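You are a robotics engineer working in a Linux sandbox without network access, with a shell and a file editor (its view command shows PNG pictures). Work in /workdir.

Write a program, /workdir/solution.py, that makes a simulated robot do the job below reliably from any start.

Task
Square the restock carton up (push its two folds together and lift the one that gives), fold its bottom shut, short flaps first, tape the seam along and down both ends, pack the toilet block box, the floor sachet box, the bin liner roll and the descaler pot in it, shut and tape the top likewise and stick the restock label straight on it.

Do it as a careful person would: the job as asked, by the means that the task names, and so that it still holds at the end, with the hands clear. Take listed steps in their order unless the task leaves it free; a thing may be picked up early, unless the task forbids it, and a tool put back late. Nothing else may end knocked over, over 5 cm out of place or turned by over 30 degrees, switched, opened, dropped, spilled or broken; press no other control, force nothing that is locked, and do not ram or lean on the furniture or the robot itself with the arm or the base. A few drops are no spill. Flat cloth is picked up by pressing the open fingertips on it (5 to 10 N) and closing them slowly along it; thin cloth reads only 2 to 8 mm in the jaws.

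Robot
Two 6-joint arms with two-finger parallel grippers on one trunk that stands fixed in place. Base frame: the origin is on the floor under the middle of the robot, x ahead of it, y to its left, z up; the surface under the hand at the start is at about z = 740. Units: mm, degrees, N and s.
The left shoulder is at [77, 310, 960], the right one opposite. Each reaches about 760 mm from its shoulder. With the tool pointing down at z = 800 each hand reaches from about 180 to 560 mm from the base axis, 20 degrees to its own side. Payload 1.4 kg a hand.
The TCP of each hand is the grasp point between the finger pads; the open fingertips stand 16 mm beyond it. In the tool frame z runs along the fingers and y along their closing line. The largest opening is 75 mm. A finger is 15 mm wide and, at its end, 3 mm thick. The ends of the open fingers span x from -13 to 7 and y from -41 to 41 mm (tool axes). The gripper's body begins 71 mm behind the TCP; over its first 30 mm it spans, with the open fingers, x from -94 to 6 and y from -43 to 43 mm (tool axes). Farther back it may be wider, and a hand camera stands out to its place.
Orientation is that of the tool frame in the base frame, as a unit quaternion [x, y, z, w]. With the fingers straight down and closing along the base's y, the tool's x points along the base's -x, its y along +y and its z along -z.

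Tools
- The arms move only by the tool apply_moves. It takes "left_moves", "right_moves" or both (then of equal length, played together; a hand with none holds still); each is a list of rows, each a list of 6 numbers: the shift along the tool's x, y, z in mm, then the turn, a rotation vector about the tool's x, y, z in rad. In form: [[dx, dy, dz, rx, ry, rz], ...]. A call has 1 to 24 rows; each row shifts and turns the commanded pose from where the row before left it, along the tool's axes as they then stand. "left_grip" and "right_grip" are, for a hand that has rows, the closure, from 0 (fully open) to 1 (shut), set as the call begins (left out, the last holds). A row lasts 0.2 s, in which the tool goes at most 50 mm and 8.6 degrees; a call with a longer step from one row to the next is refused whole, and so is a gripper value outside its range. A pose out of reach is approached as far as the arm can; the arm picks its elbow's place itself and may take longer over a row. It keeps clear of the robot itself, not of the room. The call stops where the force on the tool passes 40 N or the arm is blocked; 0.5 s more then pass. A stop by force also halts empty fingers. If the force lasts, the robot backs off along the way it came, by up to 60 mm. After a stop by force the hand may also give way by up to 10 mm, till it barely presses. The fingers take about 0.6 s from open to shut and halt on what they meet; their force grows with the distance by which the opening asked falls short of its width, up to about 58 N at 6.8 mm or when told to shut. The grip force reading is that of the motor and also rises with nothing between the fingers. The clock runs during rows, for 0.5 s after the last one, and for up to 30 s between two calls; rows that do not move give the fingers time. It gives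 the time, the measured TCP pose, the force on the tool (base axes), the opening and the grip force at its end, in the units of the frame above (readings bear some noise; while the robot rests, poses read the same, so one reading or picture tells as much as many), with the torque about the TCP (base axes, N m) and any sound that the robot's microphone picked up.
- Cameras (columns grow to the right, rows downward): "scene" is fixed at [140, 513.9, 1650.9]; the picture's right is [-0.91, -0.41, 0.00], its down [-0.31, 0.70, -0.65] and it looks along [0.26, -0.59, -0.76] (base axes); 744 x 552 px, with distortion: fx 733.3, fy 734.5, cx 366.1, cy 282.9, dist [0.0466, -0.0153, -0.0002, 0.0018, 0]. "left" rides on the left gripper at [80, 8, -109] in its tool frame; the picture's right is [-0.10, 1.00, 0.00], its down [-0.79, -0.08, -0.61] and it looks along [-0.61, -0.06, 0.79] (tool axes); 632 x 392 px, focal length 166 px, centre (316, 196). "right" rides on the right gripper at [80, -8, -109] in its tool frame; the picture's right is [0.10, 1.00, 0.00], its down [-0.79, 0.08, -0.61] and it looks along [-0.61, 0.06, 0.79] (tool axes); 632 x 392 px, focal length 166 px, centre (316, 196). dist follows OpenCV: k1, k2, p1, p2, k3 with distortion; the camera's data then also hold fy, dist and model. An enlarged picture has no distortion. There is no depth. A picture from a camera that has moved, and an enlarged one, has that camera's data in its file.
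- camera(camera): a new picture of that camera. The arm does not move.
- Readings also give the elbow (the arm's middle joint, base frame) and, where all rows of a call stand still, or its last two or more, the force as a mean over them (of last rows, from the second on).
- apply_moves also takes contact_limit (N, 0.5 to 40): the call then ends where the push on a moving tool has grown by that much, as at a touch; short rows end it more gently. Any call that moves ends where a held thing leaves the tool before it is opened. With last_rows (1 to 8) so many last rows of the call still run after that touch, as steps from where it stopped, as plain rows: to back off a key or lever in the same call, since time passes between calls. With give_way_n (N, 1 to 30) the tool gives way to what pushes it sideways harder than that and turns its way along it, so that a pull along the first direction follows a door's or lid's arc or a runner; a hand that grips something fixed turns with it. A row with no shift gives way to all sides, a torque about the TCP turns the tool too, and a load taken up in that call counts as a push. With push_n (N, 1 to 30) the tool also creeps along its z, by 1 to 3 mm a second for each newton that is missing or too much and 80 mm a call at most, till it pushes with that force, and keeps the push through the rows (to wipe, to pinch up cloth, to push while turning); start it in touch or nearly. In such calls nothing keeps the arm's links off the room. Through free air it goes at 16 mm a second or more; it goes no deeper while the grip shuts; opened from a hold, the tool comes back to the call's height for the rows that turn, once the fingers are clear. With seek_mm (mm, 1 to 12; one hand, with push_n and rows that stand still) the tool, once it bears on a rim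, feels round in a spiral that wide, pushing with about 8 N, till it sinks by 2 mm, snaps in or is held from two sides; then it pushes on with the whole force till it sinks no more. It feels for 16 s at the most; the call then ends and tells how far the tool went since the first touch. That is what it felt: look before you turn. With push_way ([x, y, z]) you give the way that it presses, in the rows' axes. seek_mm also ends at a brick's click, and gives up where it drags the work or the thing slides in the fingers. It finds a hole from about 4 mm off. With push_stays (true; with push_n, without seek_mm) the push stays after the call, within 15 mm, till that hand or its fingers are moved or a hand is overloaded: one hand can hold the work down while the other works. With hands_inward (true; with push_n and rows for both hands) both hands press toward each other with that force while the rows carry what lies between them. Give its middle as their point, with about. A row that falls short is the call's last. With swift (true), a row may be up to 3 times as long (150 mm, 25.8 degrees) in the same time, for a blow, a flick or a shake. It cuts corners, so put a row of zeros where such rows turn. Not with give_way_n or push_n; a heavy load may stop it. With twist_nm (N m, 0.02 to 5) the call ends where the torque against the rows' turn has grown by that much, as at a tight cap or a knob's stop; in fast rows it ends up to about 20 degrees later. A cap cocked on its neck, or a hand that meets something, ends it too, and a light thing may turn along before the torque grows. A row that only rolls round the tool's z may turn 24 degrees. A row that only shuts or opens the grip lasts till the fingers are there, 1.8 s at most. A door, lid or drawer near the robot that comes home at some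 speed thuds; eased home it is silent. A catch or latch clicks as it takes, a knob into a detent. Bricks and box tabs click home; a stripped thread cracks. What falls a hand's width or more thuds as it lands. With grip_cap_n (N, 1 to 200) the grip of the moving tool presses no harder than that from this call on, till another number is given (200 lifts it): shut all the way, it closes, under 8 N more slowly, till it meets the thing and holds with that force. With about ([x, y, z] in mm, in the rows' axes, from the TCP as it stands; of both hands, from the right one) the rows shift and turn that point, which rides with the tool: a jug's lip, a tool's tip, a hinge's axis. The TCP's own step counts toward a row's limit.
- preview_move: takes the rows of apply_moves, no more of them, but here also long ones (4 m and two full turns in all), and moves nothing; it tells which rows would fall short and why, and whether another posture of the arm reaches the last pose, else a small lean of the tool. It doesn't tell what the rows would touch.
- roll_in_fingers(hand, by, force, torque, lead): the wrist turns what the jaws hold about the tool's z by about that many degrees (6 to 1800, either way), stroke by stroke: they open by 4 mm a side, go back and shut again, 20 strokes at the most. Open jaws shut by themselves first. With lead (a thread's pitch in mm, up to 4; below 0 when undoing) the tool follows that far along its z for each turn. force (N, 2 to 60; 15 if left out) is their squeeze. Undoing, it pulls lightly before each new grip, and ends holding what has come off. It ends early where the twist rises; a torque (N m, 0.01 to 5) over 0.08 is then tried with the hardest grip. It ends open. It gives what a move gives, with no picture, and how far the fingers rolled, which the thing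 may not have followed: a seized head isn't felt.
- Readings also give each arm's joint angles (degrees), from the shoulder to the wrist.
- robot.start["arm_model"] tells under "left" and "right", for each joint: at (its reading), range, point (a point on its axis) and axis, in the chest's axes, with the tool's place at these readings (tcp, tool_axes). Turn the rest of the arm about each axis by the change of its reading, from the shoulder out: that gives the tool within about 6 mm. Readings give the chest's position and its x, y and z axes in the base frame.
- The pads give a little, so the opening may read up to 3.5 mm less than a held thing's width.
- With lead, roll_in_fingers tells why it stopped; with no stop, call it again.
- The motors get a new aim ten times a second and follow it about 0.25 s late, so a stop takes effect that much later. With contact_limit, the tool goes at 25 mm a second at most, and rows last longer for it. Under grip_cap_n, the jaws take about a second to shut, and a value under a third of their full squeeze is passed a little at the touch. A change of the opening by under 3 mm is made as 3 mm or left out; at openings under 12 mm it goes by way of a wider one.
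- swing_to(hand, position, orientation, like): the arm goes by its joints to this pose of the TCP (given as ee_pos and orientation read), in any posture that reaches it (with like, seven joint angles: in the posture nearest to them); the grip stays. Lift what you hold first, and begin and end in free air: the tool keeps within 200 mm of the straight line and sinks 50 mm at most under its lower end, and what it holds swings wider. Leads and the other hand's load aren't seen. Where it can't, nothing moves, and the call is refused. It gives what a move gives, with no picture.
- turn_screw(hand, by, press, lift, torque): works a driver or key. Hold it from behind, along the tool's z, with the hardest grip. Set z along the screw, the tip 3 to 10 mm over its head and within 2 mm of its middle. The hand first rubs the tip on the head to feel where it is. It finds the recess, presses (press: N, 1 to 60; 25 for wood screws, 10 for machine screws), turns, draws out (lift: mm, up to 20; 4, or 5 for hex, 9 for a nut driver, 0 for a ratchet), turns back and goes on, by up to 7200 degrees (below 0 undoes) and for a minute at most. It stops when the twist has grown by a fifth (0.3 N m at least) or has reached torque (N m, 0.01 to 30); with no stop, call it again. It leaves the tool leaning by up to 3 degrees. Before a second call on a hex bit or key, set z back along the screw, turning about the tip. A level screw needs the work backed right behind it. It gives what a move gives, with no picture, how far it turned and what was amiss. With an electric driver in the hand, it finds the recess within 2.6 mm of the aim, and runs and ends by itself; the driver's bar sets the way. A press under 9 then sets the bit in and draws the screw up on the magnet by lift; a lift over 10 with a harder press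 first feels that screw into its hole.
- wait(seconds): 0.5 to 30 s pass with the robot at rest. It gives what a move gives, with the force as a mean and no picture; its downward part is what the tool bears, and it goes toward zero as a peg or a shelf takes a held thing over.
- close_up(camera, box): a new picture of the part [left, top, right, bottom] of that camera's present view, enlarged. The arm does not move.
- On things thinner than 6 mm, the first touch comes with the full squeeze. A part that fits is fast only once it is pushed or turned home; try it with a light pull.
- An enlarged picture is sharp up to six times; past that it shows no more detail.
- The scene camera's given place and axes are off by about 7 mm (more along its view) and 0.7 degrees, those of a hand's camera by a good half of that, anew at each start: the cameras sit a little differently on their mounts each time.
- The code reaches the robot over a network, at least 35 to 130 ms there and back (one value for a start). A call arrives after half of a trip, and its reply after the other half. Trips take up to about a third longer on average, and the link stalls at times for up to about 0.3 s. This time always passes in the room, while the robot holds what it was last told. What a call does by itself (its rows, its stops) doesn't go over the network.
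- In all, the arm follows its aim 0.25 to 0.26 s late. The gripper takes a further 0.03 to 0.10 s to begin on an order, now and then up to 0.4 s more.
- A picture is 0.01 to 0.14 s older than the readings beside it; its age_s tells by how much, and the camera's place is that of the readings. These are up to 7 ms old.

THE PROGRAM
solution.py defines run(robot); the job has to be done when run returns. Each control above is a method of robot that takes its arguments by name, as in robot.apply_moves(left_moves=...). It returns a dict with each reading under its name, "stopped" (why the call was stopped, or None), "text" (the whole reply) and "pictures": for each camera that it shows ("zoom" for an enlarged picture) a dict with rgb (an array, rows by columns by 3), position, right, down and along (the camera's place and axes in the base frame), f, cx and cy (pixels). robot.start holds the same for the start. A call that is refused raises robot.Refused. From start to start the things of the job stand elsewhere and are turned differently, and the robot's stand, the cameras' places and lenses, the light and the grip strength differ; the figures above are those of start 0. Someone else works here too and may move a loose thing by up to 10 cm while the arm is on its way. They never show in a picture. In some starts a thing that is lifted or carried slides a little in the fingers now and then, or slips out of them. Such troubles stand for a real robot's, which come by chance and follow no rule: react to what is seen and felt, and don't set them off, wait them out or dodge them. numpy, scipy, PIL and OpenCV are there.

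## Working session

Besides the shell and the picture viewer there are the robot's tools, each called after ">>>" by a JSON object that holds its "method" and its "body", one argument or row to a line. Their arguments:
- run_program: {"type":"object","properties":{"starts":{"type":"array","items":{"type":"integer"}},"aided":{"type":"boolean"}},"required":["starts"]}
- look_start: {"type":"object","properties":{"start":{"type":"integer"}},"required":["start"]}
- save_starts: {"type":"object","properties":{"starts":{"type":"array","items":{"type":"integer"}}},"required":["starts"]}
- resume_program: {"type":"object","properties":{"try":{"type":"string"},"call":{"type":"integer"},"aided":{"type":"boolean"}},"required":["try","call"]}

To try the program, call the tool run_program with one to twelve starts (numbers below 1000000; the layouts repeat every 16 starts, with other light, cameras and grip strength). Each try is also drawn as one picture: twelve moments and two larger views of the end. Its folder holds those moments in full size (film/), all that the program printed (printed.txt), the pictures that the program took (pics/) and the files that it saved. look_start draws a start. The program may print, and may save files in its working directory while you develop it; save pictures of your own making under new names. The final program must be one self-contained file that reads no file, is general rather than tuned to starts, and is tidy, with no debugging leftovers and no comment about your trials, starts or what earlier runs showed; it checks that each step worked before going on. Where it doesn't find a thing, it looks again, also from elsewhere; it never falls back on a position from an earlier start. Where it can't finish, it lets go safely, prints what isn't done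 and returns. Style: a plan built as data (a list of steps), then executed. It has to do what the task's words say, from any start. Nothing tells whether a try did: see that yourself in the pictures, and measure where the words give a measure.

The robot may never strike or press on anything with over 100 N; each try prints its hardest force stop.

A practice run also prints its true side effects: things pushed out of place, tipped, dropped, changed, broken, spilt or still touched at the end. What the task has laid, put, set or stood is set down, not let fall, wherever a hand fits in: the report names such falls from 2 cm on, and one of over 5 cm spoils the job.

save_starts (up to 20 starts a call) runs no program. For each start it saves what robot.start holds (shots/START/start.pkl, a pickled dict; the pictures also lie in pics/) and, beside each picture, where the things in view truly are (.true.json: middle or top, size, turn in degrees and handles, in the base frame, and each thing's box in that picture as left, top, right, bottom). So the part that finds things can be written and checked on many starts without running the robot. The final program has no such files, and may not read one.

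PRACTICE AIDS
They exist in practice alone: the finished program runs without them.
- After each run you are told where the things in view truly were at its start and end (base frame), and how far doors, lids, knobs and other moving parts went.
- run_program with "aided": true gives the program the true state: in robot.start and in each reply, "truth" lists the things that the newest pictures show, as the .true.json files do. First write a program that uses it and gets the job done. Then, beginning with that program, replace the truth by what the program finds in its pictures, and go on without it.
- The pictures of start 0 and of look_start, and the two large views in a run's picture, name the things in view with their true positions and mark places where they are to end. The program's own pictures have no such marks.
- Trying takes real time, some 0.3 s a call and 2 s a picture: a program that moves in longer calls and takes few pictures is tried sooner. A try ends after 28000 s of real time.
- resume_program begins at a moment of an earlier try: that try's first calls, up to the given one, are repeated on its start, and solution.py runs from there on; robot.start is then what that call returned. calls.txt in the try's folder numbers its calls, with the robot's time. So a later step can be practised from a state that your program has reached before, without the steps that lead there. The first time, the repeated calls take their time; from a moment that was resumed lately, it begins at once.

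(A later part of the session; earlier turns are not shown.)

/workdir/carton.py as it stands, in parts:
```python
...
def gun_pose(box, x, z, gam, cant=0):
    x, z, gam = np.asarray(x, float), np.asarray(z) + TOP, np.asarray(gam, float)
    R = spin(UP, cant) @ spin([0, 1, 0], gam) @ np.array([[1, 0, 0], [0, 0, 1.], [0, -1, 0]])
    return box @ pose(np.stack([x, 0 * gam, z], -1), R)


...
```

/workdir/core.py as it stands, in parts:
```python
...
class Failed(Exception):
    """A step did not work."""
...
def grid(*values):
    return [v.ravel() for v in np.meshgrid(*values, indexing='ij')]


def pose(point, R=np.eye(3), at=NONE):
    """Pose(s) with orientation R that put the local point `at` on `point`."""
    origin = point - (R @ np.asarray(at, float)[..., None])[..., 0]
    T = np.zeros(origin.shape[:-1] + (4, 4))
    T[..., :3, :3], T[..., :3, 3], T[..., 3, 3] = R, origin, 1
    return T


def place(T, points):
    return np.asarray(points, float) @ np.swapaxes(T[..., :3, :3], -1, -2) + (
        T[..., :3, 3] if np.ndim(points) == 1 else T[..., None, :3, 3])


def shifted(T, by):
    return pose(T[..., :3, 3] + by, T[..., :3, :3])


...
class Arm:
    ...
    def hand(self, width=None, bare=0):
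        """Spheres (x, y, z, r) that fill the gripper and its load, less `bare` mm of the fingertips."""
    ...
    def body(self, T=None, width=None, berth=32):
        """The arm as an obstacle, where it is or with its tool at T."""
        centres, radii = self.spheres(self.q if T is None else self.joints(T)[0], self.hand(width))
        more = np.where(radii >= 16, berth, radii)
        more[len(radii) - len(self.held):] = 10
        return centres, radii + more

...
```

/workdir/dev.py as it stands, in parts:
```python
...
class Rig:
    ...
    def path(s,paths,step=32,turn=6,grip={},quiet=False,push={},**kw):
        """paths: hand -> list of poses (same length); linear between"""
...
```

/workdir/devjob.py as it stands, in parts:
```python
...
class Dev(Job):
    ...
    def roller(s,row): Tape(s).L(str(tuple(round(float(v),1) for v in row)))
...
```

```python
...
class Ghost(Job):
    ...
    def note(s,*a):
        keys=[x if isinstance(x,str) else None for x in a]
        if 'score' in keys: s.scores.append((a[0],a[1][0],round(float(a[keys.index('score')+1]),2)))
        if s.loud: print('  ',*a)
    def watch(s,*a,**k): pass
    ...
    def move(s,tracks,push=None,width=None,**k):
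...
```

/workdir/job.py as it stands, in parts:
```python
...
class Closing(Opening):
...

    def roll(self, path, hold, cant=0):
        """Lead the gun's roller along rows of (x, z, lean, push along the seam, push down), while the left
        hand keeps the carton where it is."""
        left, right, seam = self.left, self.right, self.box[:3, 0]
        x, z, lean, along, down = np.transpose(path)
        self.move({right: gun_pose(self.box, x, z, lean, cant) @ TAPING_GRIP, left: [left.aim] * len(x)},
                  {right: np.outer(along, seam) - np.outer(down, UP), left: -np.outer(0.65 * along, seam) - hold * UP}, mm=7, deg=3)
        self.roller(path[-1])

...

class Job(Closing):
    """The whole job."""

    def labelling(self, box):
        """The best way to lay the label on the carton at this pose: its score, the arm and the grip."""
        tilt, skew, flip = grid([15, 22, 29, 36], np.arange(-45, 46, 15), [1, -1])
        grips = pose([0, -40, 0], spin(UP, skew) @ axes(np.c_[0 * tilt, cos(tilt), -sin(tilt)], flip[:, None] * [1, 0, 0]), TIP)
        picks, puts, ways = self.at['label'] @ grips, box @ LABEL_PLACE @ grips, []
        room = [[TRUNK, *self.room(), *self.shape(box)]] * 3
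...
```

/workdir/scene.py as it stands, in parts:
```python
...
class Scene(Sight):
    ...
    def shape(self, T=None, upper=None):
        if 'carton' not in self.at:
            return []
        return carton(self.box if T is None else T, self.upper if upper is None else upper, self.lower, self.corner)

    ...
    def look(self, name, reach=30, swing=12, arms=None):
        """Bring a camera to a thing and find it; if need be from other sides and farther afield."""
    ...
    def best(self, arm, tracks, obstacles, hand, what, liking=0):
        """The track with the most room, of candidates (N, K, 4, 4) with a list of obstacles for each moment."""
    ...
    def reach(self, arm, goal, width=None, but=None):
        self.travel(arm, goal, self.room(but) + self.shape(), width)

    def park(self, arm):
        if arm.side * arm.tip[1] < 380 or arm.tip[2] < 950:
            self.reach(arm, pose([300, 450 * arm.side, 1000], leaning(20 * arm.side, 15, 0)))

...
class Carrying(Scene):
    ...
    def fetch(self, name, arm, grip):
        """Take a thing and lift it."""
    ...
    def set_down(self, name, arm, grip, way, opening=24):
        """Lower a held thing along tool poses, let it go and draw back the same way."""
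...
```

```bash
cd /workdir && cat sight.py devjob.py; cat last.sh all.sh pic.py ov2.py g6.py ghost.py
```

```text
from core import *
from functools import cached_property
# ---------------------------------------------------------------- pictures and self-calibration

ARM_DOUBT = np.r_[[3.0] * 6, [4] * 3, 3, 2.5, 5, [0.006] * 3]   # joint zeros, fingertips, camera mount
VIEW_DOUBT = np.r_[[0.4] * 3, [0.0025] * 3]                     # play in the joints
PICTURE = np.array([632.0, 392.0])
LABEL_HEIGHT = TABLE + 75
MIDWAY = np.array([0.0, 15, 116, 49, 90, 0])                    # a posture in the middle of an arm's space
SURVEY = np.array([(-5, 15, 75, 70, 122, -100), (-25, -5, 82, 74, 115, -100), (-23, -5, 70, 70, 55, -30),
                   (-6, -30, 93, 56, 67, -61), (-15, -40, 138, 42, 43, -77), (-7, -44, 158, -10, 74, -60),
                   (52, -21, 159, 20, 131, -96), (28, 8, 128, 16, 110, -106), (24, 24, 91, 58, 97, -99),
                   (21, 20, 49, 72, 87, 43), (17, -12, 107, 15, 74, 94), (6, 1, 152, 7, 26, 106)], float)


class View:
    """A picture from a hand's camera. It follows the arm's calibration."""

    def __init__(self, picture, arm, arms):
        self.arm, self.read, self.rgb, self.f = arm, arm.read, picture['rgb'], picture['f']
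        self.middle = np.array([picture['cx'], picture['cy']]) - 0.5
        given = pose(np.array(picture['position']), axes(picture['along'], picture['right']))
        self.mount = np.linalg.inv(arm.tool(arm.read, true=False)) @ given
        self.open = self.past(arms)

    @property
    def T(self):
        return self.arm.tool(self.read + self.arm.offset) @ self.arm.lens @ self.mount

    def past(self, arms):
        """Mask of the pixels that no part of the robot covers."""
        height, width = self.rgb.shape[:2]
        rays = unit(self.rays(np.dstack(np.meshgrid(np.arange(2, width, 4), np.arange(2, height, 4)))))
        covered = np.zeros(rays.shape[:2], bool)
        for arm in arms:
            centres, radii = arm.spheres(arm.q, arm.hand())
            centres, radii = place(np.linalg.inv(self.T), centres), radii + (4 if arm is self.arm else 20)
            far = np.linalg.norm(centres, axis=1)
            ahead = far > radii + 25
            covered |= (rays @ centres[ahead].T > np.sqrt(far[ahead] ** 2 - radii[ahead] ** 2)).any(-1)
        covered = ndimage.binary_dilation(covered, iterations=2)
        return cv2.resize(np.uint8(~covered), (width, height), interpolation=cv2.INTER_NEAREST)

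    def rays(self, pixels):
        return np.concatenate([(pixels - self.middle) / self.f, np.ones_like(pixels[..., :1])], -1)

    def pixels(self, points, frame=np.eye(4)):
        """Where points, given in one frame or in each of many, show in the picture."""
        lens = np.array([[self.f, 0, self.middle[0]], [0, self.f, self.middle[1]], [0, 0, 1]])
        P = np.float32(lens @ np.linalg.inv(self.T)[:3] @ frame)
        rays = np.float32(points) @ np.swapaxes(P[..., :3], -1, -2) + P[..., None, :, 3]
        return (rays[..., :2] / rays[..., 2:].clip(1e-3)).clip(-999, 9999)

    @cached_property
    def colours(self):
        """For each pixel, the number of the likeliest colour."""
        tint = tints(cv2.GaussianBlur(self.rgb, (3, 3), 0.7)) - np.float32(self.arm.tint)
        odd = [(((tint - c[:3]) / c[3:]) ** 2).sum(-1) for c in np.float32(list(COLOURS.values()))]
        return np.uint8(np.argmin(odd + [np.full_like(odd[0], 14)], axis=0))

    @cached_property
    def edges(self):
        """For each pixel, the cosine and sine of twice the angle across an edge, scaled by how marked that is."""
        logs = cv2.GaussianBlur(np.log(self.rgb + np.float32(12)), (0, 0), 0.6)
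        x, y = (cv2.Sobel(logs, -1, *way, scale=0.125) for way in ((1, 0), (0, 1)))
        strength = (x * x + y * y).sum(-1, keepdims=True)
        around = cv2.GaussianBlur(strength, (0, 0), 1.5)[..., None]
        return np.dstack([(x * x - y * y).sum(-1), (2 * x * y).sum(-1)]) / (0.4 * strength + around + 0.0015)

    def grain(self, blur):
        return cv2.GaussianBlur(self.edges, (0, 0), blur + 0.3) * np.hypot(1, blur / 1.2)

    def drape(self, surface, *layers):
        """Layers of this picture as they lie on a grid of points."""
        where = self.pixels(surface)
        return [cv2.remap(layer, where, None, cv2.INTER_LINEAR) for layer in layers]


def surfaces():
    """Grids of points near which print can be expected: just over the table, and on a slope behind it."""
    x, y = np.mgrid[860:200:-1.2, 480:-560:-1.2]
    yield np.dstack([x, y, 0 * x + TABLE + 35])
    rise, turn = np.mgrid[380:0:-1.2, 40:-110:-0.1]
    yield level(turn) * (690 + 0.48 * rise[..., None]) + UP * (TABLE + 0.88 * rise[..., None])


def features(view, surface):
    """Pixels, rough places and descriptors of the marks that a view shows when draped over a surface."""
    grey, known = view.drape(surface, cv2.cvtColor(view.rgb, cv2.COLOR_RGB2GRAY), view.open)
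    keys, looks = cv2.SIFT_create(1200, contrastThreshold=0.02).detectAndCompute(grey, cv2.erode(known, np.ones((9, 9))))
    if len(keys) < 8:
        return np.zeros((0, 2)), np.zeros((0, 3)), np.zeros((0, 128))
    cells = np.array([key.pt[::-1] for key in keys]).T
    places = np.stack([ndimage.map_coordinates(surface[..., k], cells, order=1) for k in range(3)], -1)
    return view.pixels(places), places, np.sqrt(looks / looks.sum(1, keepdims=True))


def matches(one, other):
    """Pairs of features that look alike and agree, plane by plane, with a homography."""
    if not len(one[0]) or not len(other[0]):
        return
    alike = one[2] @ other[2].T * (spatial.distance.cdist(one[1], other[1]) < 160)
    second, first = -np.sort(-alike, axis=1)[:, 1::-1].T
    b = alike.argmax(1)
    a = np.flatnonzero((1 - first < 0.52 * (1 - second)) & (alike.argmax(0)[b] == np.arange(len(b))))
    while len(a) >= 7:
        agree = cv2.findHomography(one[0][a], other[0][b[a]], cv2.RANSAC, 2.0)[1].ravel() > 0
        if agree.sum() < 7:
            break
        yield from zip(a[agree], b[a[agree]])
        a = a[~agree]


def sightings(views):
    """For each sighting of a mark that three views or more show: view, mark and pixel; and the marks' rough places."""
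    found, pairs = [], []
    for surface in surfaces():
        batch = [features(view, surface) for view in views]
        firsts = sum(len(f[0]) for f in found) + np.cumsum([0] + [len(f[0]) for f in batch])
        pairs += [(firsts[i] + a, firsts[k] + b) for i in range(len(views)) for k in range(i)
                  for a, b in matches(batch[i], batch[k])]
        found += batch
    if len(pairs) < 300:
        raise Failed('too few marks are in view to calibrate the arms')
    pixels, places = (np.concatenate([f[k] for f in found]) for k in (0, 1))
    seen_in = np.concatenate([np.full(len(f[0]), k % len(views)) for k, f in enumerate(found)])
    links = sparse.coo_matrix((np.ones(len(pairs)), np.transpose(pairs)), (len(pixels),) * 2)
    marks = sparse.csgraph.connected_components(links, directed=False)[1]
    kept = np.bincount(marks)[marks] >= 3
    _, first, marks = np.unique(marks[kept], return_index=True, return_inverse=True)
    return seen_in[kept], marks, pixels[kept], places[kept][first]


def calibrate(arms, views):
    """Find each arm's joint zeros, shoulder place and camera mount, so that all views agree on where the
    marks in them lie (bundle adjustment). Returns the median miss in pixels."""
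    seen_in, marks, pixels, places = sightings(views)
    owner = np.array([arms.index(view.arm) for view in views])
    reads, mounts, middles, focals = (np.array([getattr(view, name) for view in views])
                                      for name in ('read', 'mount', 'middle', 'f'))

    def base(arm, errors):
        return errors[..., 6:9] + (arm.tool(MIDWAY, False) - arm.tool(MIDWAY + errors[..., :6], False))[..., :3, 3]

    def cameras(own):
        errors = own[:, :15] * ARM_DOUBT
        tools = np.array([shifted(arm.tool(reads + errors[:, :6], False), base(arm, errors)) for arm in arms])
        T = tools[owner, np.arange(len(views))] @ motion(errors[:, 9:]) @ mounts @ motion(own[:, 15:] * VIEW_DOUBT)
        return np.linalg.inv(T)[seen_in]

    def misses(T, moved):
        local = (T[:, :3, :3] @ (places + 500 * moved)[marks, :, None])[..., 0] + T[:, :3, 3]
        return middles[seen_in] + focals[seen_in, None] * local[:, :2] / local[:, 2:].clip(30) - pixels

    of_view = np.c_[15 * owner[:, None] + np.arange(15), 30 + np.arange(6 * len(views)).reshape(-1, 6)]
    of_mark = 30 + 6 * len(views) + np.arange(places.size).reshape(-1, 3)
    columns = np.repeat(np.c_[of_view[seen_in], of_mark[marks]], 2, axis=0)
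    x = np.zeros(of_mark.max() + 1)
    for scale in np.r_[np.geomspace(40, 0.7, 10), [0.7] * 6]:
        own, moved = x[of_view], x[of_mark]
        T = cameras(own)
        miss = misses(T, moved)
        nudged = [misses(cameras(own + e), moved) for e in 1e-4 * np.eye(21)] + [misses(T, moved + e) for e in 1e-4 * np.eye(3)]
        weight = 1 / np.sqrt(scale ** 2 + (miss ** 2).sum(1, keepdims=True))
        slopes = np.stack([(n - miss) * weight / 1e-4 for n in nudged], -1)
        J = sparse.csr_matrix((slopes.ravel(), columns.ravel(), np.arange(len(columns) + 1) * 24), (len(columns), len(x)))
        order = np.arange(len(x))[::-1]
        normal = (J.T @ J + sparse.identity(len(x))).tocsc()[order][:, order]
        x -= sparse.linalg.spsolve(normal, (J.T @ (miss * weight).ravel() + x * (np.arange(len(x)) < of_mark.min()))[order], permc_spec='NATURAL')[order]
    heights = (places + 500 * x[of_mark])[:, 2]
    trials = LABEL_HEIGHT + np.arange(-22, 22, 0.25)
    label = trials[np.exp(-(heights[:, None] - trials) ** 2 / 3).sum(0).argmax()]
    for arm, errors in zip(arms, x[:30].reshape(2, 15) * ARM_DOUBT):
        arm.offset, arm.base, arm.lens = errors[:6], base(arm, errors) + UP * (LABEL_HEIGHT - label), motion(errors[9:])
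    return np.median(np.linalg.norm(miss, axis=1))


# ---------------------------------------------------------------- finding things

COLOURS = {  # log of red/green, blue/green and brightness, less the table's; then their spreads
    'table': (0, 0, 0, 0.02, 0.05, 0.3), 'card': (0.06, -0.01, -0.3, 0.03, 0.06, 0.45),
    'white': (-0.15, 0.29, 0.3, 0.07, 0.12, 0.3), 'dark': (-0.13, 0.26, -0.9, 0.1, 0.15, 0.35),
    'blue': (-0.45, 0.9, -0.3, 0.25, 0.3, 0.5), 'green': (-0.7, -0.1, -0.3, 0.25, 0.2, 0.5),
    'yellow': (0.06, -1.2, -0.3, 0.07, 0.4, 0.4), 'red': (0.87, 0.15, -0.5, 0.2, 0.15, 0.4),
    'orange': (0.26, -0.42, -0.35, 0.07, 0.15, 0.4)}


def tints(rgb):
    return np.log(rgb + np.float32(6)) @ np.float32([[1, 0, 1 / 3], [-1, -1, 1 / 3], [0, 1, 1 / 3]])


def table_tint(views):
    """The table's colour as one camera renders it."""
    x, y = np.mgrid[300:660:8.0, -500:300:8.0]
    layers = [view.drape(np.dstack([x, y, 0 * x + TABLE]), view.rgb, view.open) for view in views]
    seen = tints(np.concatenate([rgb[known > 0] for rgb, known in layers]))
    seen = seen[(np.abs(seen - np.median(seen, 0)) < (0.1, 0.08, 0.5)).all(1)]
    return np.median(seen[seen[:, 0] - seen[:, 2] / 8 < np.percentile(seen[:, 0] - seen[:, 2] / 8, 60)], 0)


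def rectangle(x0, x1, y0, y1, z):
    return np.array([(x0, y0, z), (x1, y0, z), (x1, y1, z), (x0, y1, z), (x0, y0, z)], float)


def circle(x, y, radius, z):
    return np.array([x, y, z]) + radius * level(np.arange(0, 361, 20))


def filled(outline):
    """Points spread over the inside of a closed outline."""
    rim = dotted(outline, np.linalg.norm(np.diff(outline, axis=0), axis=1).sum() / 14)[0]
    middle = outline[1:].mean(0)
    return middle + np.r_[0.88 * (rim - middle), 0.5 * (rim[::2] - middle)]


def dotted(line, apart):
    """Points along a line of straight pieces, and its direction at each."""
    counts = np.maximum(np.linalg.norm(np.diff(line, axis=0), axis=1) / apart, 1).round().astype(int)
    points = [np.linspace(a, b, 2 * n + 1)[1::2] for a, b, n in zip(line, line[1:], counts)]
    return np.concatenate(points), np.repeat(unit(np.diff(line, axis=0)), counts, axis=0)


def hidden(eye, points, blocks):
    """Which points lie behind a block, seen from the eye."""
    behind = np.zeros(len(points), bool)
    for centre, R, half in blocks:
        start, way = (eye - centre) @ R, (points - eye) @ R + 1e-9
        walls = np.array([(side * (half - 0.6) - start) / way for side in (-1, 1)])
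        enter, leave = walls.min(0).max(1), walls.max(0).min(1)
        behind |= (enter < leave) & (enter < 1) & (leave > 0)
    return behind


class Model:
    """What a thing looks like, in its own frame: lines that show as edges, coloured points, and blocks that hide."""

    def __init__(self, lines, paint, blocks=()):
        self.radius = np.linalg.norm(np.concatenate(lines)[:, :2], axis=1).max()
        self.edges, self.ways = map(np.concatenate, zip(*[dotted(line, self.radius / 9) for line in lines]))
        self.spots = np.concatenate([points for _, points in paint])
        self.colours = np.concatenate([[list(COLOURS).index(colour)] * len(points) for colour, points in paint])
        self.blocks = blocks

    def agreement(self, poses, views, blur, others, most):
        """For each pose, the shares of the colours and of the edges that the views bear out."""
        middle, sums = poses[len(poses) // 2], np.zeros((2, 2, len(poses)))
        random = np.random.default_rng(0)
        for view in views:
            eye = view.T[:3, 3]
            far = np.linalg.norm(eye - middle[:3, 3])
            for kind, points in enumerate((self.spots, self.edges)):
                covered = hidden(place(np.linalg.inv(middle), eye), points, self.blocks) | hidden(eye, place(middle, points), others)
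                picks = random.permutation(np.flatnonzero(~covered))[:most]
                if not len(picks):
                    continue
                where = view.pixels(points[picks], poses)
                known = cv2.remap(view.open, where, None, cv2.INTER_NEAREST)
                if kind:
                    x, y = np.moveaxis(view.pixels(points[picks] + self.ways[picks], poses) - where, -1, 0)
                    grain = cv2.remap(view.grain(blur * view.f / far), where, None, cv2.INTER_LINEAR)
                    match = ((y * y - x * x) * grain[..., 0] - 2 * x * y * grain[..., 1]) / (x * x + y * y + 1e-3)
                else:
                    match = cv2.remap(view.colours, where, None, cv2.INTER_NEAREST) == self.colours[picks]
                weight = min(view.f / far, 1.5) * unit(eye - middle[:3, 3])[2]
                sums[kind] += weight * np.array([(match * known).sum(1), 0.8 * known.sum(1) + 0.2 * len(picks) / len(views)]) / len(picks)
        return 0.8 * sums[:, 0] / sums[:, 1].clip(1e-6)

    def fit(self, views, guess, reach, swing, others=()):
        """The pose within `reach` mm and `swing` degrees of the guess that best fits the views, and its shares."""
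        def around(T, mm, steps, turns):
            x, y, turn = grid(*[np.arange(-n, n + 1) * mm for n in (*steps, turns)])
< truncated lines 272-281 >
...rst, steps, np.ceil(np.radians(swing) * self.radius / first)), first, 24)
        total, found = shares.sum(0), []
        for _ in range(3):
            T = poses[total.argmax()]
            total[np.abs(place(poses, self.edges[::9]) - place(T, self.edges[::9])).max((1, 2)) < 2.5 * first] = -1
            for mm in np.geomspace(first / 2, 0.4, 5):
                near, shares = scores(around(T, mm, (2, 2), 2 if swing else 0), mm, 300)
                T, best = near[shares.sum(0).argmax()], shares[:, shares.sum(0).argmax()]
            found.append((T, best))
        return max(found, key=lambda pair: pair[1].sum())


class Sight(Rig):
    """The robot with its hand cameras."""

    def snap(self, arm, box=(0, 0, *PICTURE)):
        reply = self.take(self.robot.close_up(camera=arm.name, box=[int(side) for side in box]))
        return View(reply['pictures']['zoom'], arm, self.arms)

    def survey(self):
        """Picture the table from many postures, high over it, and calibrate the arms by these views."""
        views = []
        for q in SURVEY:
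            tracks = {arm: arm.tool(np.linspace(arm.joints(arm.aim)[0], q, 13)[1:]) for arm in self.arms}
            self.move(tracks, width=dict.fromkeys(self.arms, 0), mm=45, deg=8)
            self.take(self.robot.wait(seconds=0.5))
            views += [self.snap(arm) for arm in self.arms]
        if calibrate(self.arms, views) > 0.8:
            raise Failed('the pictures do not agree on where the arms are')
        for arm in self.arms:
            own = [view for view in views if view.arm is arm]
            arm.aim, arm.tint = arm.tool(arm.joints(arm.sent, true=False)[0] + arm.offset - arm.lead), table_tint(own)
            arm.eye, arm.focal = arm.lens @ own[0].mount, own[0].f
        return views

    def glance(self, points, margin=25, arms=None):
        """Enlarged views of some points, from each hand camera that has most of them in sight as it stands."""
        views = []
        for arm in arms or self.arms:
            local = place(np.linalg.inv(arm.now @ arm.eye), points)
            pixels = PICTURE / 2 + arm.focal * local[:, :2] / local[:, 2:].clip(1)
            inside = (np.abs(pixels / PICTURE - 0.5) < 0.5).all(1)
            far = np.median(local[:, 2])
            if inside.mean() > 0.45 and far < 650:
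                low, high = pixels[inside].min(0), pixels[inside].max(0)
                size = PICTURE * np.clip(((high - low + 2 * margin * arm.focal / far) / PICTURE).max(), 0.2, 1)
                corner = np.clip((low + high - size) / 2, 0, PICTURE - size)
                views.append(self.snap(arm, np.r_[corner, corner + size]))
        return views

    def lookout(self, arm, point, far, obstacles, avoid=()):
        """A pose from which the arm's camera has a steep and clear view of a point, unlike those to avoid."""
        aside, k = grid([-0.4, 0, 0.4], np.arange(len(STANCES)))
        rays = (STANCES[k] @ unit(np.c_[0 * aside - 0.15, aside, 0 * aside + 1])[..., None])[..., 0]
        steep = (rays[:, 2] < -0.6) & (rays[:, 2] > -0.95)
        for ray in avoid:
            steep &= rays @ ray < 0.9
        poses = pose(point - far * rays[steep], STANCES[k[steep]], arm.eye[:3, 3])
        other = self.other(arm).body(berth=55)
        scores = arm.rate(poses[:, None], [[TRUNK, other, *obstacles]], arm.hand()).clip(None, 1.2)
        sight = point - np.linspace(0.25, 0.9, 5)[:, None] * far * rays[steep][:, None]
        scores = np.where(scores > 0.4, scores + clearance(sight, 0, [other]).clip(None, 60) / 60, -9)
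        scores -= np.linalg.norm((arm.joints(poses)[0] - arm.q) * SWEEP, axis=1) / 500
        return poses[scores.argmax()], rays[steep][scores.argmax()], scores.max()
import sys,pickle,builtins,traceback,os
from job import *
np.set_printoptions(precision=1,suppress=True,linewidth=200)
def log(*a):
    with open('log.txt','a') as f: builtins.print(*[round(float(v),2) if isinstance(v,(float,np.floating)) else v for v in a],file=f)
OFF0={'left':np.array([-.65,.2,.6,1.85,-2.05,-4.75]),'right':np.array([.1,.05,-.45,-4.85,.35,-1.6])}
BASE0={'left':np.array([10.3,-1,3.2]),'right':np.array([-20.5,1.9,1.])}
PIV={'left top':(120,0,46.5),'right top':(-120,0,46.5),'back top':(0,85,51),'front top':(0,-85,51),'left bottom':(120,0,-46.5),'right bottom':(-120,0,-46.5),'back bottom':(0,85,-51),'front bottom':(0,-85,-51)}
def kabsch(A,B):
    A,B=np.array(A,float),np.array(B,float); R=Rotation.align_vectors(B-B.mean(0),A-A.mean(0))[0].as_matrix(); return pose(B.mean(0),R,A.mean(0))
class Dev(Job):
    n=0; t=0; truth={}; last=None
    def __getstate__(s): return {k:v for k,v in s.__dict__.items() if k not in('robot','last')}
    def note(s,*a): log('  ',*a)
    def take(s,r):
        super().take(r); s.last=r; s.t=r.get('time_s',s.t)
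        if r.get('pictures') and not getattr(s,'pictured',0): s.truth={}
        s.pictured=bool(r.get('pictures'))
        s.truth={**s.truth,**{t['name']:t for t in r.get('truth',[])}}
        if hasattr(s,'started'): s.n+=1
        extra=[l for l in r.get('text','').split('\n') if l and not l.startswith(('time_s','chest','left_','right_','left joints','right joints','stops so far','Camera','camera','The picture','zoom')) and 'rip' not in l]
        if not r.get('pictures') and hasattr(s,'started'):
            with open('all.txt','a') as f: builtins.print(s.n,s.t,*[f'| {a.name[0]} {place(a.now,a.point).round()} e{(place(a.now,a.point)-place(a.aim,a.point)).round()} P{np.round(a.push)} F{a.force.round()} w{a.width:.0f} q{a.q.round()}' for a in s.arms if a.name+'_ee_pos' in r and a.aim is not None],file=f)
        if extra and not r.get('pictures'): log('  >>',s.n,s.t,str(extra)[:300])
        return r
    def mark(s,tag=''):
        os.makedirs('st',exist_ok=True); pickle.dump(s,open(f'st/{s.n}.pkl','wb'))
        if tag: log('== mark',s.n,tag)
    def zoom_at(s,c,X,size):
        from vis import proj
        if c=='scene': p=s.scene; Wd,Hd=744,552
        else:
            a=getattr(s,c); k=a.side; T=a.now; R=T[:3,:3]; Wd,Hd=632,392
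            p=dict(position=T[:3,3]+R@[80,8*k,-109],right=R@[-.098*k,.995,0],down=R@[-.79,-.078*k,-.608],along=R@[-.605,-.06*k,.794],f=166,cx=316,cy=196)
        u,v=proj(p,np.array(X,float)); z=(np.array(X)-p['position'])@p['along']
        if not np.isfinite(u): u,v,z=316,196,1
        w=min(p['f']*size/z,Wd); hh=w*Hd/Wd
        u=np.clip(u,w/2,Wd-w/2); v=np.clip(v,hh/2,Hd-hh/2)
        return s.take(s.robot.close_up(camera=c,box=[int(b) for b in (u-w/2,v-hh/2,u+w/2,v+hh/2)]))
    def true_box(s):
        A,B=[],[]
        for k,p in PIV.items():
            t=s.truth.get(f'restock carton {k} flap')
            if t: A.append(p); B.append(t['pivot'])
        return kabsch(A,B) if len(A)>=3 else None
    def true_pose(s,n):
        if n=='carton':
            T=s.true_box()
            if T is None: return None
            return T
        if n=='flat carton':
            t=s.truth.get('restock carton'); return t and pose(np.array(t['centre']),spin(UP,t['yaw']+180.))
        t=next((t for k,t in s.truth.items() if k.endswith({'label':'restock label'}.get(n,n))),None)
        if not t: return None
        return pose(np.array(t['handles'][0]),spin(UP,t['yaw']),HANDLE) if 'gun' in n else pose(np.array(t['centre']),spin(UP,t['yaw']))
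    def sighted(s,name,views,T,shares):
        Q=s.true_pose(name); s.ns=getattr(s,'ns',0)+1
        log('  see',s.ns,name,len(views),T[:3,3].round(),round(heading(T[:3,0])),(shares*100).round(),*(() if Q is None else ('ERR',(T-Q)[:3,3].round(),round(wrap(heading(T[:3,0])-heading(Q[:3,0]),180),1))))
        if len(views)<8: os.makedirs('see',exist_ok=True); pickle.dump(dict(name=name,views=views,guess=s.at[name],T=T,Q=Q,upper=s.upper,lower=s.lower,corner=s.corner,truth=s.truth,at=s.at),open(f'see/{s.ns}.pkl','wb'))
    def roller(s,row): Tape(s).L(str(tuple(round(float(v),1) for v in row)))
    def upright(s):
        T=s.true_box()
        if T is not None:
            x=T[:3,0]*np.sign(T[:3,0]@s.box[:3,0]); s.box=pose(T[:3,3],axes(UP,x))
    def watch(s,tag,size=650,at=None,cam='scene'):
        r=s.zoom_at(cam,s.box[:3,3]+[0,0,40] if at is None else at,size)
        os.makedirs('w',exist_ok=True); cv2.imwrite(f'w/{s.n:04d} {tag}.png',r['pictures']['zoom']['rgb'][...,::-1])
        log(f'{tag} #{s.n} t{s.t:.0f}',*[f'| {a.name[0]} {a.tip.round()} err {(a.tip-place(a.aim,TIP)).round()} F{a.force.round()} w{a.width:.0f}' for a in s.arms])
        T=s.true_box(); ang={n[15:].replace(' flap','').replace(' wall','W').replace(' bottom','B').replace(' top','T').replace('ront','').replace('ack','').replace('eft','').replace('ight',''):round(t['now']) for n,t in s.truth.items() if n.startswith('restock carton') and 'now' in t}
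        log('     ',*(() if T is None else (T[:3,3].round(),'hd',round(heading(T[:3,0])),'z',(T[:3,2]*100).round())),' '.join(f'{k}{v}' for k,v in sorted(ang.items())),[k for k in s.truth if 'tape' in k and 'gun' not in k] or '')
        s.mark()
def load(robot,run,call):
    s=pickle.load(open(f'/workdir/runs/{run}/st/{call}.pkl','rb')); s.robot=robot; s.n=call
    Rig.take(s,robot.start); return s
def fresh(robot,cache=True):
    import time
    s=Dev(robot); s.started=True
    s.scene={k:np.array(v) if isinstance(v,list) else v for k,v in robot.start['pictures']['scene'].items() if k!='rgb'}
    f='/workdir/sv/c%s.pkl'%os.getcwd().split('start')[-1]
    if cache and os.path.exists(f):
        cal,s.at=pickle.load(open(f,'rb'))
        for a,c in zip(s.arms,cal): a.offset,a.base,a.lens,a.tint,a.eye,a.focal=c; s.rest(a)
    else:
        t=time.process_time(); s.take_stock(); log('stock',s.t,'cpu',time.process_time()-t)
        pickle.dump(([(a.offset,a.base,a.lens,a.tint,a.eye,a.focal) for a in s.arms],s.at),open(f,'wb'))
    return s
def guard(f):
    def run(robot):
        try: f(robot)
        except Exception: log(traceback.format_exc()[-700:])
    return run
def true_gun(j):
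    t=j.truth.get('red tape gun')
    return t and (t['centre'],t['yaw'],t['tilt'],t['handles'],t['size'])
class Tape:
    def __init__(s,j): s.j=j; s.u=j.box[:3,0]
    def L(s,tag):
        j=s.j; R=j.right; G=np.linalg.inv(j.box)@R.now@np.linalg.inv(TAPING_GRIP); A=np.linalg.inv(j.box)@R.aim@np.linalg.inv(TAPING_GRIP)
        log(tag,f'#{j.n} roller',G[:3,3]-[0,0,53],'err',G[:3,3]-A[:3,3],'gam',round(np.degrees(np.arctan2(-G[2,0],G[0,0]))),'tilt',(G[:3,2][[0,2]]*57.3),'F',R.force@j.box[:3,:3],'w',R.width,'L',place(np.linalg.inv(j.box),j.left.tip).round(),'rip',j.heard.count('rip'),'SNAP'*j.heard.count('snap')); j.mark()
#!/bin/bash
# last.sh START [fromline] : log of the newest run of that start
d=$(ls -d /workdir/runs/*_start$1 | tail -1); echo $d; tail -n +${2:-1} $d/log.txt | grep -v "^  see [1-9] " | sed 's/\[ */[/g; s/\. /  /g; s/\.\]/]/g; s/  */ /g' | cut -c1-${W:-230}; tail -5 $d/printed.txt
#!/bin/bash
# all.sh START first last : per-call readings of the newest run
d=$(ls -d /workdir/runs/*_start$1 | tail -1); awk -v a=$2 -v b=$3 '$1>=a && $1<=b' $d/all.txt | sed 's/\[ */[/g; s/\. /  /g; s/\.\]/]/g; s/  */ /g; s/-0\b/0/g'
"""pic.py START first last [cols scale]: montage of the watch pictures of the newest run"""
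import sys,glob,os
from vis import *
d=sorted(glob.glob(f'/workdir/runs/*_start{sys.argv[1]}'))[-1]
a=sys.argv[2:]; fs=[f for f in sorted(glob.glob(d+'/w/*.png')) if int(a[0])<=int(os.path.basename(f)[:4])<=int(a[1])]
ims=[]
for f in fs:
    i=np.array(Image.open(f).convert('RGB')); cv2.putText(i,os.path.basename(f)[:-4].lstrip('0'),(5,35),0,1.2,(0,255,255),2); ims.append(i)
mont(ims,int(a[2]) if len(a)>2 else 4,'v/a.png',float(a[3]) if len(a)>3 else .5)
"""ov2.py RUN n...: overlay of saved sightings"""
from devjob import *
from vis import mont
def overlay(d,T=None,model=None):
    ims=[]; T=d['T'] if T is None else T
    m=model or (carton_model(d['guess'],d['upper'],d['lower'],d['corner']) if d['name']=='carton' else MODELS[d['name']])
    for v in d['views']:
        im=v.rgb.copy(); vis=~hidden(place(np.linalg.inv(T),v.T[:3,3]),m.edges,m.blocks)
        for p in v.pixels(m.edges[vis],T): cv2.circle(im,(int(p[0]),int(p[1])),1,(0,255,255),-1)
        im[v.open==0]//=2
        pal=np.uint8([(200,200,120),(120,60,20),(255,255,255),(0,0,0),(0,0,255),(0,255,0),(255,255,0),(255,0,0),(255,128,0),(128,128,128)])
        ims+=[im,pal[v.colours],np.uint8(np.linalg.norm(v.edges,axis=-1).clip(0,1)*255)[...,None].repeat(3,-1)]
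    return ims
if __name__=='__main__':
    ims=[]
    for n in sys.argv[2:]: ims+=overlay(pickle.load(open(f'runs/{sys.argv[1]}/see/{n}.pkl','rb')))
    mont(ims,3,'v/a.png',.8)
from ghost import *
import time
def short(L,only=None):
    g=Ghost(L); o=[]; t0=time.time()
    for k,(name,f) in enumerate(PLAN):
        g.scores=[]; e=''
        try: f(g)
        except Failed as x: e=' FAILED '+str(x)
        s=[x for x in g.scores if x[0]!='LOW']; lo=[x[2] for x in g.scores if x[0]=='LOW']
        if k in (0,1,3,10,16,17) or e or any(x[2]<.4 for x in s): o.append(f'[{k}] '+' '.join(f'{x[0][:4]}:{x[1]}{x[2]}' for x in s if k in (0,1,3,10,16,17) or x[2]<.4)+(f' LOW{min(lo)}' if lo else '')+e)
        if e or k==only: break
    print(L,g.station,*o,flush=True)
if __name__=='__main__':
    for L in map(int,sys.argv[2:]): short(L,int(sys.argv[1]))
"""kinematic ghost of the Job, for planning studies"""
import os,traceback,sys,numpy as np,builtins,pickle
sys.path.insert(0,'/workdir')
from job import *
np.set_printoptions(precision=1,suppress=True,linewidth=200)
class Ghost(Job):
    def __init__(s,L=None):
        s.take=lambda r:r; s.rest=lambda a:None
        Job.__init__(s,type('R',(),{'start':{}})); del s.rest
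        s.scores=[]; s.heard='snap'; s.loud=False
        for a in s.arms:
            a.read=a.joints(pose([300,400*a.side,1000],leaning(0,15,0)))[0]; a.width=40; s.rest(a)
            a.eye=pose([80,8*a.side,-109],axes([-.605,-.06*a.side,.794],[-.098*a.side,.995,0])); a.focal=166
        if L is not None: s.at=pickle.load(open('/workdir/sv/at.pkl','rb'))[L]
    def note(s,*a):
        keys=[x if isinstance(x,str) else None for x in a]
        if 'score' in keys: s.scores.append((a[0],a[1][0],round(float(a[keys.index('score')+1]),2)))
        if s.loud: print('  ',*a)
    def watch(s,*a,**k): pass
    roller=sighted=watch
    def glance(s,*a,**k): return [0]
    def settle(s,*a): pass
    def locate(s,*a,**k): return True
    def move(s,tracks,push=None,width=None,**k):
        for a,t in tracks.items():
            t=np.reshape(t,(-1,4,4)); q,room=a.joints(t)
            if room.min()<3:
                s.scores.append(('LOW',a.name[0],round(float(room.min()),1)))
                if room.min()<1 and os.environ.get('V'): print('   low',a.name,q[room.argmin()],[f.lineno for f in traceback.extract_stack() if f.filename.endswith(('job.py','scene.py'))])
            a.aim=t[-1]; a.read=q[-1]-a.offset
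            if width and a in width: a.width=width[a] or {25:47,200:20}.get(k.get('grip_cap_n'),3 if len(t)==1 else 0)
```

```bash
cd /workdir && W=260 ./last.sh 2 | sed -n '/fold the far bottom/,$p' | head -50; ls runs/058_start2; tail -3 runs/058_start2/calls.txt
```

```text
##### 6 fold the far bottom flap t 196.7
 bend a long flap left score 0.28 room 35.0 z [0.6 -0.6 -0.5]
bent #118 t213 | l [383 -38 945] err [-0 3 -2] F[1 -0 8] w3 | r [465 -189 933] err [-3 -2 1] F[-1 -0 12] w0
 [427 -123 876] hd 138 z [0 0 -100] bB71 bW92 fB90 lB90 lT0 lW88 rB90 rT0 rW88 
 hold the flaps left score 1.11 room 35.0 z [0.4 -0.3 -0.9]
held #126 t229 | l [367 -61 934] err [1 6 4] F[0 2 20] w44 | r [466 -189 971] err [-2 -2 -1] F[-4 -1 -4] w0
 [425 -124 876] hd 138 z [0 0 -100] bB89 bT0 bW92 fB90 lB90 lT0 lW88 rB90 rW88 
 see 10 carton 2 [425 -123 876] 139 [70 21] ERR [1 2 -0] 1.0
== mark 129 fold the far bottom flap
##### 7 tape the bottom t 231.8
 see 11 tape gun 1 [601 -510 769] 31 [75 51] ERR [-2 2 0] 0.7
gripped #135 t246 | l [366 -62 934] err [1 5 4] F[-1 3 20] w44 | r [414 -580 754] err [-3 -0 -2] F[0 -1 3] w22
 [425 -125 876] hd 138 z [0 0 -100] bB90 bT0 bW92 fB90 lB90 lT0 lW88 rB90 
(-133.0, -12.0, 80.0, 5.0, -0.7) #139 roller [-133 1.3 -15.8] err [-0 1.3 -3.8] gam 80 tilt [1 0.6] F [-2.8 1.1 -8.5] w 21.8 L [84 -8 58] rip 1 
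(-114.0, 11.0, 90.0, 0.5, 0.5) #140 roller [-129.9 -2.4 14.1] err [-15.9 -2.4 3.1] gam 92 tilt [1.3 -0.6] F [-8.1 -4.2 0.3] w 21.8 L [84 -7 58] rip 0 
(10.0, 11.0, 95.0, 0.5, 7.0) #141 roller [-99.4 17.2 11 ] err [-109.4 17.2 0 ] gam 109 tilt [10.1 0.6] F [-13.5 -0.6 -0.1] w 22.6 L [102 -8 59] rip 0 
 hold the carton left score 1.55 room 31.0 z [-0.1 -0.6 -0.8]
half #147 t276 | l [384 -24 932] err [-5 -5 1] F[-4 1 7] w0 | r [437 -129 1093] err [-2 -12 -43] F[5 -2 -1] w22
 [326 -24 876] hd 123 z [1 0 -100] bB90 bT2 bW92 fB53 lB90 lW88 rB90 rW88 
 >> 148 281.8 ['heard: snap']
(114.0, 11.0, 130.0, 0.5, 1.0) #149 roller [64.6 45.8 6.3] err [-49.4 45.8 -4.7] gam 137 tilt [6.9 5.8] F [-5.2 4.8 -2.9] w 21.8 L [118 -43 56] rip 0 SNAP
(143.0, -18.0, 155.0, 0.0, 0.0) #150 roller [133.3 -5.2 14 ] err [-9.7 -5.2 32 ] gam 158 tilt [-2.7 -1.7] F [-3.1 -4 4.7] w 21.8 L [118 -44 55] rip 0 
(134.0, -64.0, 155.0, -4.5, 0.5) #151 roller [96 6.8 5.4] err [-38 6.8 69.4] gam 169 tilt [-0.4 0.8] F [0.8 -2.2 10 ] w 22.2 L [119 -44 54] rip 0 
(136.2, -62.0, 130.0, -4.5, 0.0) #152 roller [67.6 8.5 9.6] err [-68.6 8.5 71.6] gam 143 tilt [5.8 -3.6] F [0.2 2.4 3.7] w 22.4 L [119 -44 54] rip 0 
(139.9, -62.0, 122.0, -4.5, 0.0) #153 roller [63.5 1.5 12.3] err [-76.4 1.5 74.3] gam 134 tilt [7.1 -5.9] F [0.4 2.1 3.6] w 22.4 L [119 -44 54] rip 0 
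(143.2, -62.0, 114.0, -4.5, 0.0) #154 roller [56.4 -8.6 14.4] err [-86.8 -8.6 76.4] gam 127 tilt [8.1 -8.1] F [-0.1 0.2 2.5] w 22.4 L [119 -44 54] rip 0 
(165.0, 35.0, 115.0, 0.0, 0.0) #156 roller [165.3 1.3 36 ] err [0.3 1.3 1 ] gam 115 tilt [0.1 0 ] F [0 0 -6.6] w 21.8 L [118 -44 57] rip 0 
taped #159 t307 | l [387 -19 969] err [-3 -0 -2] F[-4 3 -3] w0 | r [270 27 1155] err [-1 -2 2] F[0 1 -5] w22
 [317 2 876] hd 103 z [1 -0 -100] bB53 bT2 bW92 fB37 lB89 lW88 rB89 rW88 
lowered #166 t325 | l [302 453 988] err [-2 1 1] F[3 1 0] w0 | r [412 -581 756] err [-4 -3 -0] F[2 -3 1] w22
 [316 7 876] hd 99 z [-1 1 -100] bB43 lB89 lT1 lW88 
 see 12 carton 1 [382 -155 876] 128 [39 16] ERR [66 -161 -0] 29.1
== mark 170 tape the bottom
##### 8 lay the carton on its side t 332.0
 turn the carton left score 0.99 room 18.0 z [0.7 -0.6 -0.3]
 turn the carton right score 1.5 room 28.0 z [0.3 0.8 -0.5]
 >> 172 340.9 ['the right upper arm leant on something, up to 5 N']
turned #178 t353 | l [420 -21 932] err [4 -10 4] F[-5 1 2] w75 | r [479 -224 958] err [-15 25 2] F[-5 1 1] w0
 [240 -240 902] hd 90 z [69 -0 -72] bB46 bT1 bW90 lB87 lT0 lW90 rT1 rW90 
set down #182 t358 | l [407 12 855] err [-2 2 -2] F[3 -2 -3] w75 | r [499 -270 884] err [-2 0 -1] F[-5 4 0] w0
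 [240 -241 901] hd 90 z [70 0 -71] bT1 bW90 lT0 lW90 rT1 rW90 
 see 13 carton 2 [374 -184 827] 135 [64 6] ERR [133 57 -75] 45.2
 see 14 carton 4 [362 -235 827] 79 [76 9] ERR [122 6 -75] -10.8
 see 15 carton 4 [341 -242 827] 90 [70 20] ERR [100 -1 -75] 0.2
== mark 191 lay the carton on its side
##### 9 stand it on its bottom t 367.4
 stand up right score 1.63 top 80 z [0.7 0 -0.7]
 see 16 carton 1 [318 -197 827] 101 [45 1] ERR [98 83 -99] 4.6
 see 17 carton 1 [253 -319 827] 112 [31 15] ERR [-4 6 -75] 2.5
 see 18 carton 2 [374 -280 827] 105 [53 11] ERR [117 45 -75] -4.7
all.txt
calls.txt
film
film.png
log.txt
pics
printed.txt
see
solution.py
st
w
201 393.4 s close_up
202 397.4 s apply_moves
203 397.5 s close_up
```

```bash
cd /workdir && W=260 ./last.sh 9 | head -40; python3 - <<'E'
import re
s=open('job.py').read()
a=s.index("    def roll(self, path, hold, cant=0):"); b=s.index("class Job(Closing):")
new='''    def roll(self, frame, path, hold, cant=0):
        """Lead the gun's roller along rows of (x, z, lean, push along the seam, push down), while the left
        hand keeps the carton where it is. Returns how often the tape was heard to unroll."""
        left, right, seam = self.left, self.right, frame[:3, 0]
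        x, z, lean, along, down = np.transpose(path)
        self.move({right: gun_pose(frame, x, z, lean, cant) @ TAPING_GRIP, left: [left.aim] * len(x)},
                  {right: np.outer(along, seam) - np.outer(down, UP), left: -np.outer(0.65 * along, seam) - hold * UP}, mm=7, deg=3)
        self.roller(path[-1])
        if np.linalg.norm(right.working - place(right.aim, right.point)) > 28:
            raise Failed('the roller is stuck')
        return self.heard.count('rip')

    def tape(self):
        """Roll one strip up the near end wall, along the seam and down the far end wall, and cut it there."""
        left, right, box, rest = self.left, self.right, self.box, self.at['tape gun']
        self.fetch('tape gun', right, TAPING_GRIP)
        right.point = place(np.linalg.inv(TAPING_GRIP), NONE)
        self.reach(right, gun_pose(box, -165, -66, 80) @ TAPING_GRIP)
        self.roll(box, [(-135, -66, 80, 0, 0), (-133, -66, 80, 5, 0)], 15)
        frame = box @ pose([place(np.linalg.inv(box), right.working)[0] + 133, 0, 0])
        near = self.roll(frame, [(-133, -7, 80, 5, -0.8)], 15)
        self.roll(frame, [(-135, -7, 80, 0, 0), (-141, 0, 82, 0, 0), (-139, 20, 85, 0, 0), (-128, 28, 88, 0, 0), (-111, 28, 90, 0, 0)], 15)
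        along = self.roll(frame, [(-111, 14, 90, 0, 1), (-111, 11, 90, 0, 7)], 12)
        frame = frame @ pose([0, 0, place(np.linalg.inv(box), right.working)[2] - TOP - 11])
        along += self.roll(frame, [(-60, 11, 92, 0.5, 7)], 12) + self.roll(frame, [(10, 11, 95, 0.5, 7)], 12)
        ahead = [(10, 10, 95), (60, 10, 110), (112, 10, 128), (144, 0, 145), (134, -20, 155), (134, -62, 155), (140, -60, 115)]
        bodies = [right.body(gun_pose(box, *row) @ TAPING_GRIP, berth=70) for row in ahead]
        x, k = grid([20, 60, 95], np.flatnonzero(STANCES[:, 2, 2] < -0.5))
        spots = pose(place(box, np.c_[x, 0 * x - 55, 0 * x + TOP + 2]), STANCES[k], TIP)
        hold = self.best(left, spots[:, None], [self.shape() + bodies], left.hand(0, 30), 'hold the carton', -x / 200)[0]
        self.go(left, left.aim, push=NONE)
        self.go(left, shifted(left.aim, 25 * UP + 10 * box[:3, 0]), mm=10)
        self.reach(left, shifted(hold, 25 * UP), 0)
        self.go(left, hold, mm=8)
        self.go(left, hold, push=-8 * UP)
        self.watch('half')
        along += self.roll(frame, [(112, 11, 128, 0.5, 7)], 8)
        self.roll(frame, [(112, 12, 130, 0, 0), (120, 24, 134, 0, 0), (140, 20, 140, 0, 0), (150, 2, 148, 0, 0), (148, -16, 155, 0, 0)], 12, 3)
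        far = self.roll(frame, [(136, -16, 155, 0, 0), (134, -16, 155, -4.5, 0)], 15, 3)
        frame = frame @ pose([place(np.linalg.inv(frame), right.working)[0] - 134, 0, 0])
        far += self.roll(frame, [(134, -66, 155, -4.5, 0.5)], 15, 3)
        self.note('rips', near, along, far)
        for lean in (130, 122, 114):
            self.roll(frame, [(max(136, 122 + 12 * cos(lean) + 28.6 * sin(lean)), -64, lean, -4.5, 0)], 15)
            if 'snap' in self.heard:
                break
        self.roll(frame, [(140, -62, lean, 0, 0), (160, -50, 125, 0, 0), (165, 35, 115, 0, 0)], 5)
        self.go(left, left.aim, push=NONE)
        self.go(left, shifted(left.aim, 40 * UP), mm=10)
        self.watch('taped')
        self.park(left)
        self.set_down('tape gun', right, TAPING_GRIP, [shifted(rest @ TAPING_GRIP, 65 * UP), rest @ TAPING_GRIP], 38)
        self.look('carton', 40, 15)
        self.watch('taped2', 400)


'''
open('job.py','w').write(s[:a]+new+s[b:])
E
```

```text
/workdir/runs/058_start9
== mark 0 stock
left 0.71 [0.2 0.8 -0.5]
at #7 t10 | l [655 7 815] err [0 -0 1] F[-7 4 3] w25 | r [319 -225 944] err [0 -0 -0] F[-0 -1 1] w75
 [520 -303 715] hd 90 z [100 -0 0] bB0 bT0 bW178 fB0 fT0 lB0 lT0 lW2 
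at #8 t10 | l [655 7 815] err [0 -0 1] F[-7 4 3] w25 | r [319 -225 944] err [0 -0 -0] F[-0 -1 1] w75
 [520 -303 715] hd 90 z [100 -0 0] bB0 bT0 bW178 fB0 fT0 lB0 lT0 lW2 
[('restock label', [695.0, 15.0, 815.0], -90.0, 0, [91.0, 114.0, 0.0])]
pinched #10 t11 | l [659 6 826] err [5 -1 12] F[-5 3 3] w0 | r [318 -225 944] err [-0 -0 -0] F[-0 1 -0] w75
 [520 -303 715] hd 90 z [100 -0 0] bB0 bT0 bW178 fB0 fT0 lB0 lT0 lW2 
pinched #11 t11 | l [659 6 826] err [5 -1 12] F[-5 3 3] w0 | r [318 -225 944] err [-0 -0 -0] F[-0 1 -0] w75
 [520 -303 715] hd 90 z [100 -0 0] bB0 bT0 bW178 fB0 fT0 lB0 lT0 lW2 
[('restock label', [699.0, 11.0, 826.0], -93.0, 5, [91.0, 114.0, 0.0])]
up20 #13 t12 | l [657 8 831] err [2 1 -4] F[3 -2 -3] w0 | r [318 -225 944] err [-0 -0 -0] F[1 1 0] w75
 [520 -303 715] hd 90 z [100 -0 0] bB0 bT0 bW178 fB0 fT0 lB0 lT0 lW2 
up20 #14 t12 | l [657 8 831] err [2 1 -4] F[3 -2 -3] w0 | r [318 -225 944] err [-0 -0 -0] F[1 1 0] w75
 [520 -303 715] hd 90 z [100 -0 0] bB0 bT0 bW178 fB0 fT0 lB0 lT0 lW2 
[('restock label', [696.0, 13.0, 828.0], -94.0, 7, [91.0, 114.0, 0.0])]
up50 #16 t14 | l [655 9 861] err [1 1 -4] F[2 -0 -4] w0 | r [318 -225 944] err [-0 -0 -0] F[0 0 1] w75
 [520 -303 715] hd 90 z [100 -0 0] bB0 bT0 bW178 fB0 fT0 lB0 lT0 lW2 
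up50 #17 t14 | l [655 9 861] err [1 1 -4] F[2 -0 -4] w0 | r [318 -225 944] err [-0 -0 -0] F[0 0 1] w75
 [520 -303 715] hd 90 z [100 -0 0] bB0 bT0 bW178 fB0 fT0 lB0 lT0 lW2 
[('restock label', [690.0, 14.0, 843.0], -94.0, 28, [91.0, 114.0, 0.0])]
up90 #19 t16 | l [654 10 898] err [-0 2 -7] F[0 0 -3] w0 | r [318 -225 944] err [-0 -0 -0] F[0 0 0] w75
 [520 -303 715] hd 90 z [100 -0 0] bB0 bT0 bW178 fB0 fT0 lB0 lT0 lW2 
up90 #20 t16 | l [654 10 898] err [-0 2 -7] F[0 0 -3] w0 | r [318 -225 944] err [-0 -0 -0] F[0 0 0] w75
 [520 -303 715] hd 90 z [100 -0 0] bB0 bT0 bW178 fB0 fT0 lB0 lT0 lW2 
[('restock label', [682.0, 17.0, 868.0], -94.0, 42, [91.0, 114.0, 0.0])]
up140 #22 t19 | l [655 10 948] err [0 2 -7] F[-3 2 -3] w0 | r [318 -225 944] err [-0 -0 -0] F[-1 0 1] w75
 [520 -303 715] hd 90 z [100 -0 0] bB0 bT0 bW178 fB0 fT0 lB0 lT0 lW2 
up140 #23 t19 | l [655 10 948] err [0 2 -7] F[-3 2 -3] w0 | r [318 -225 944] err [-0 -0 -0] F[-1 0 1] w75
 [520 -303 715] hd 90 z [100 -0 0] bB0 bT0 bW178 fB0 fT0 lB0 lT0 lW2 
[('restock label', [683.0, 17.0, 918.0], -94.0, 42, [91.0, 114.0, 0.0])]
 put left score 1.32 room 20.0 z [0.4 -0.7 -0.6]
 >> 24 21.5 ['left hand out of reach, approached as far as the arm can: row 8 (row 8: the arm would meet the other arm; short by 8.0 mm and 1.0 degrees)']
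ile "/workdir/core.py", line 405, in travel
 self.go(arm, way, push=NONE, width=width, mm=40, deg=7)
 ~~~~~~~^^^^^^^^^^^^^^^^^^^^^^^^^^^^^^^^^^^^^^^^^^^^^^^^
 File "/workdir/core.py", line 398, in go
 self.move({arm: track}, None if push is None else {arm: np.asarray(push, float)},
```

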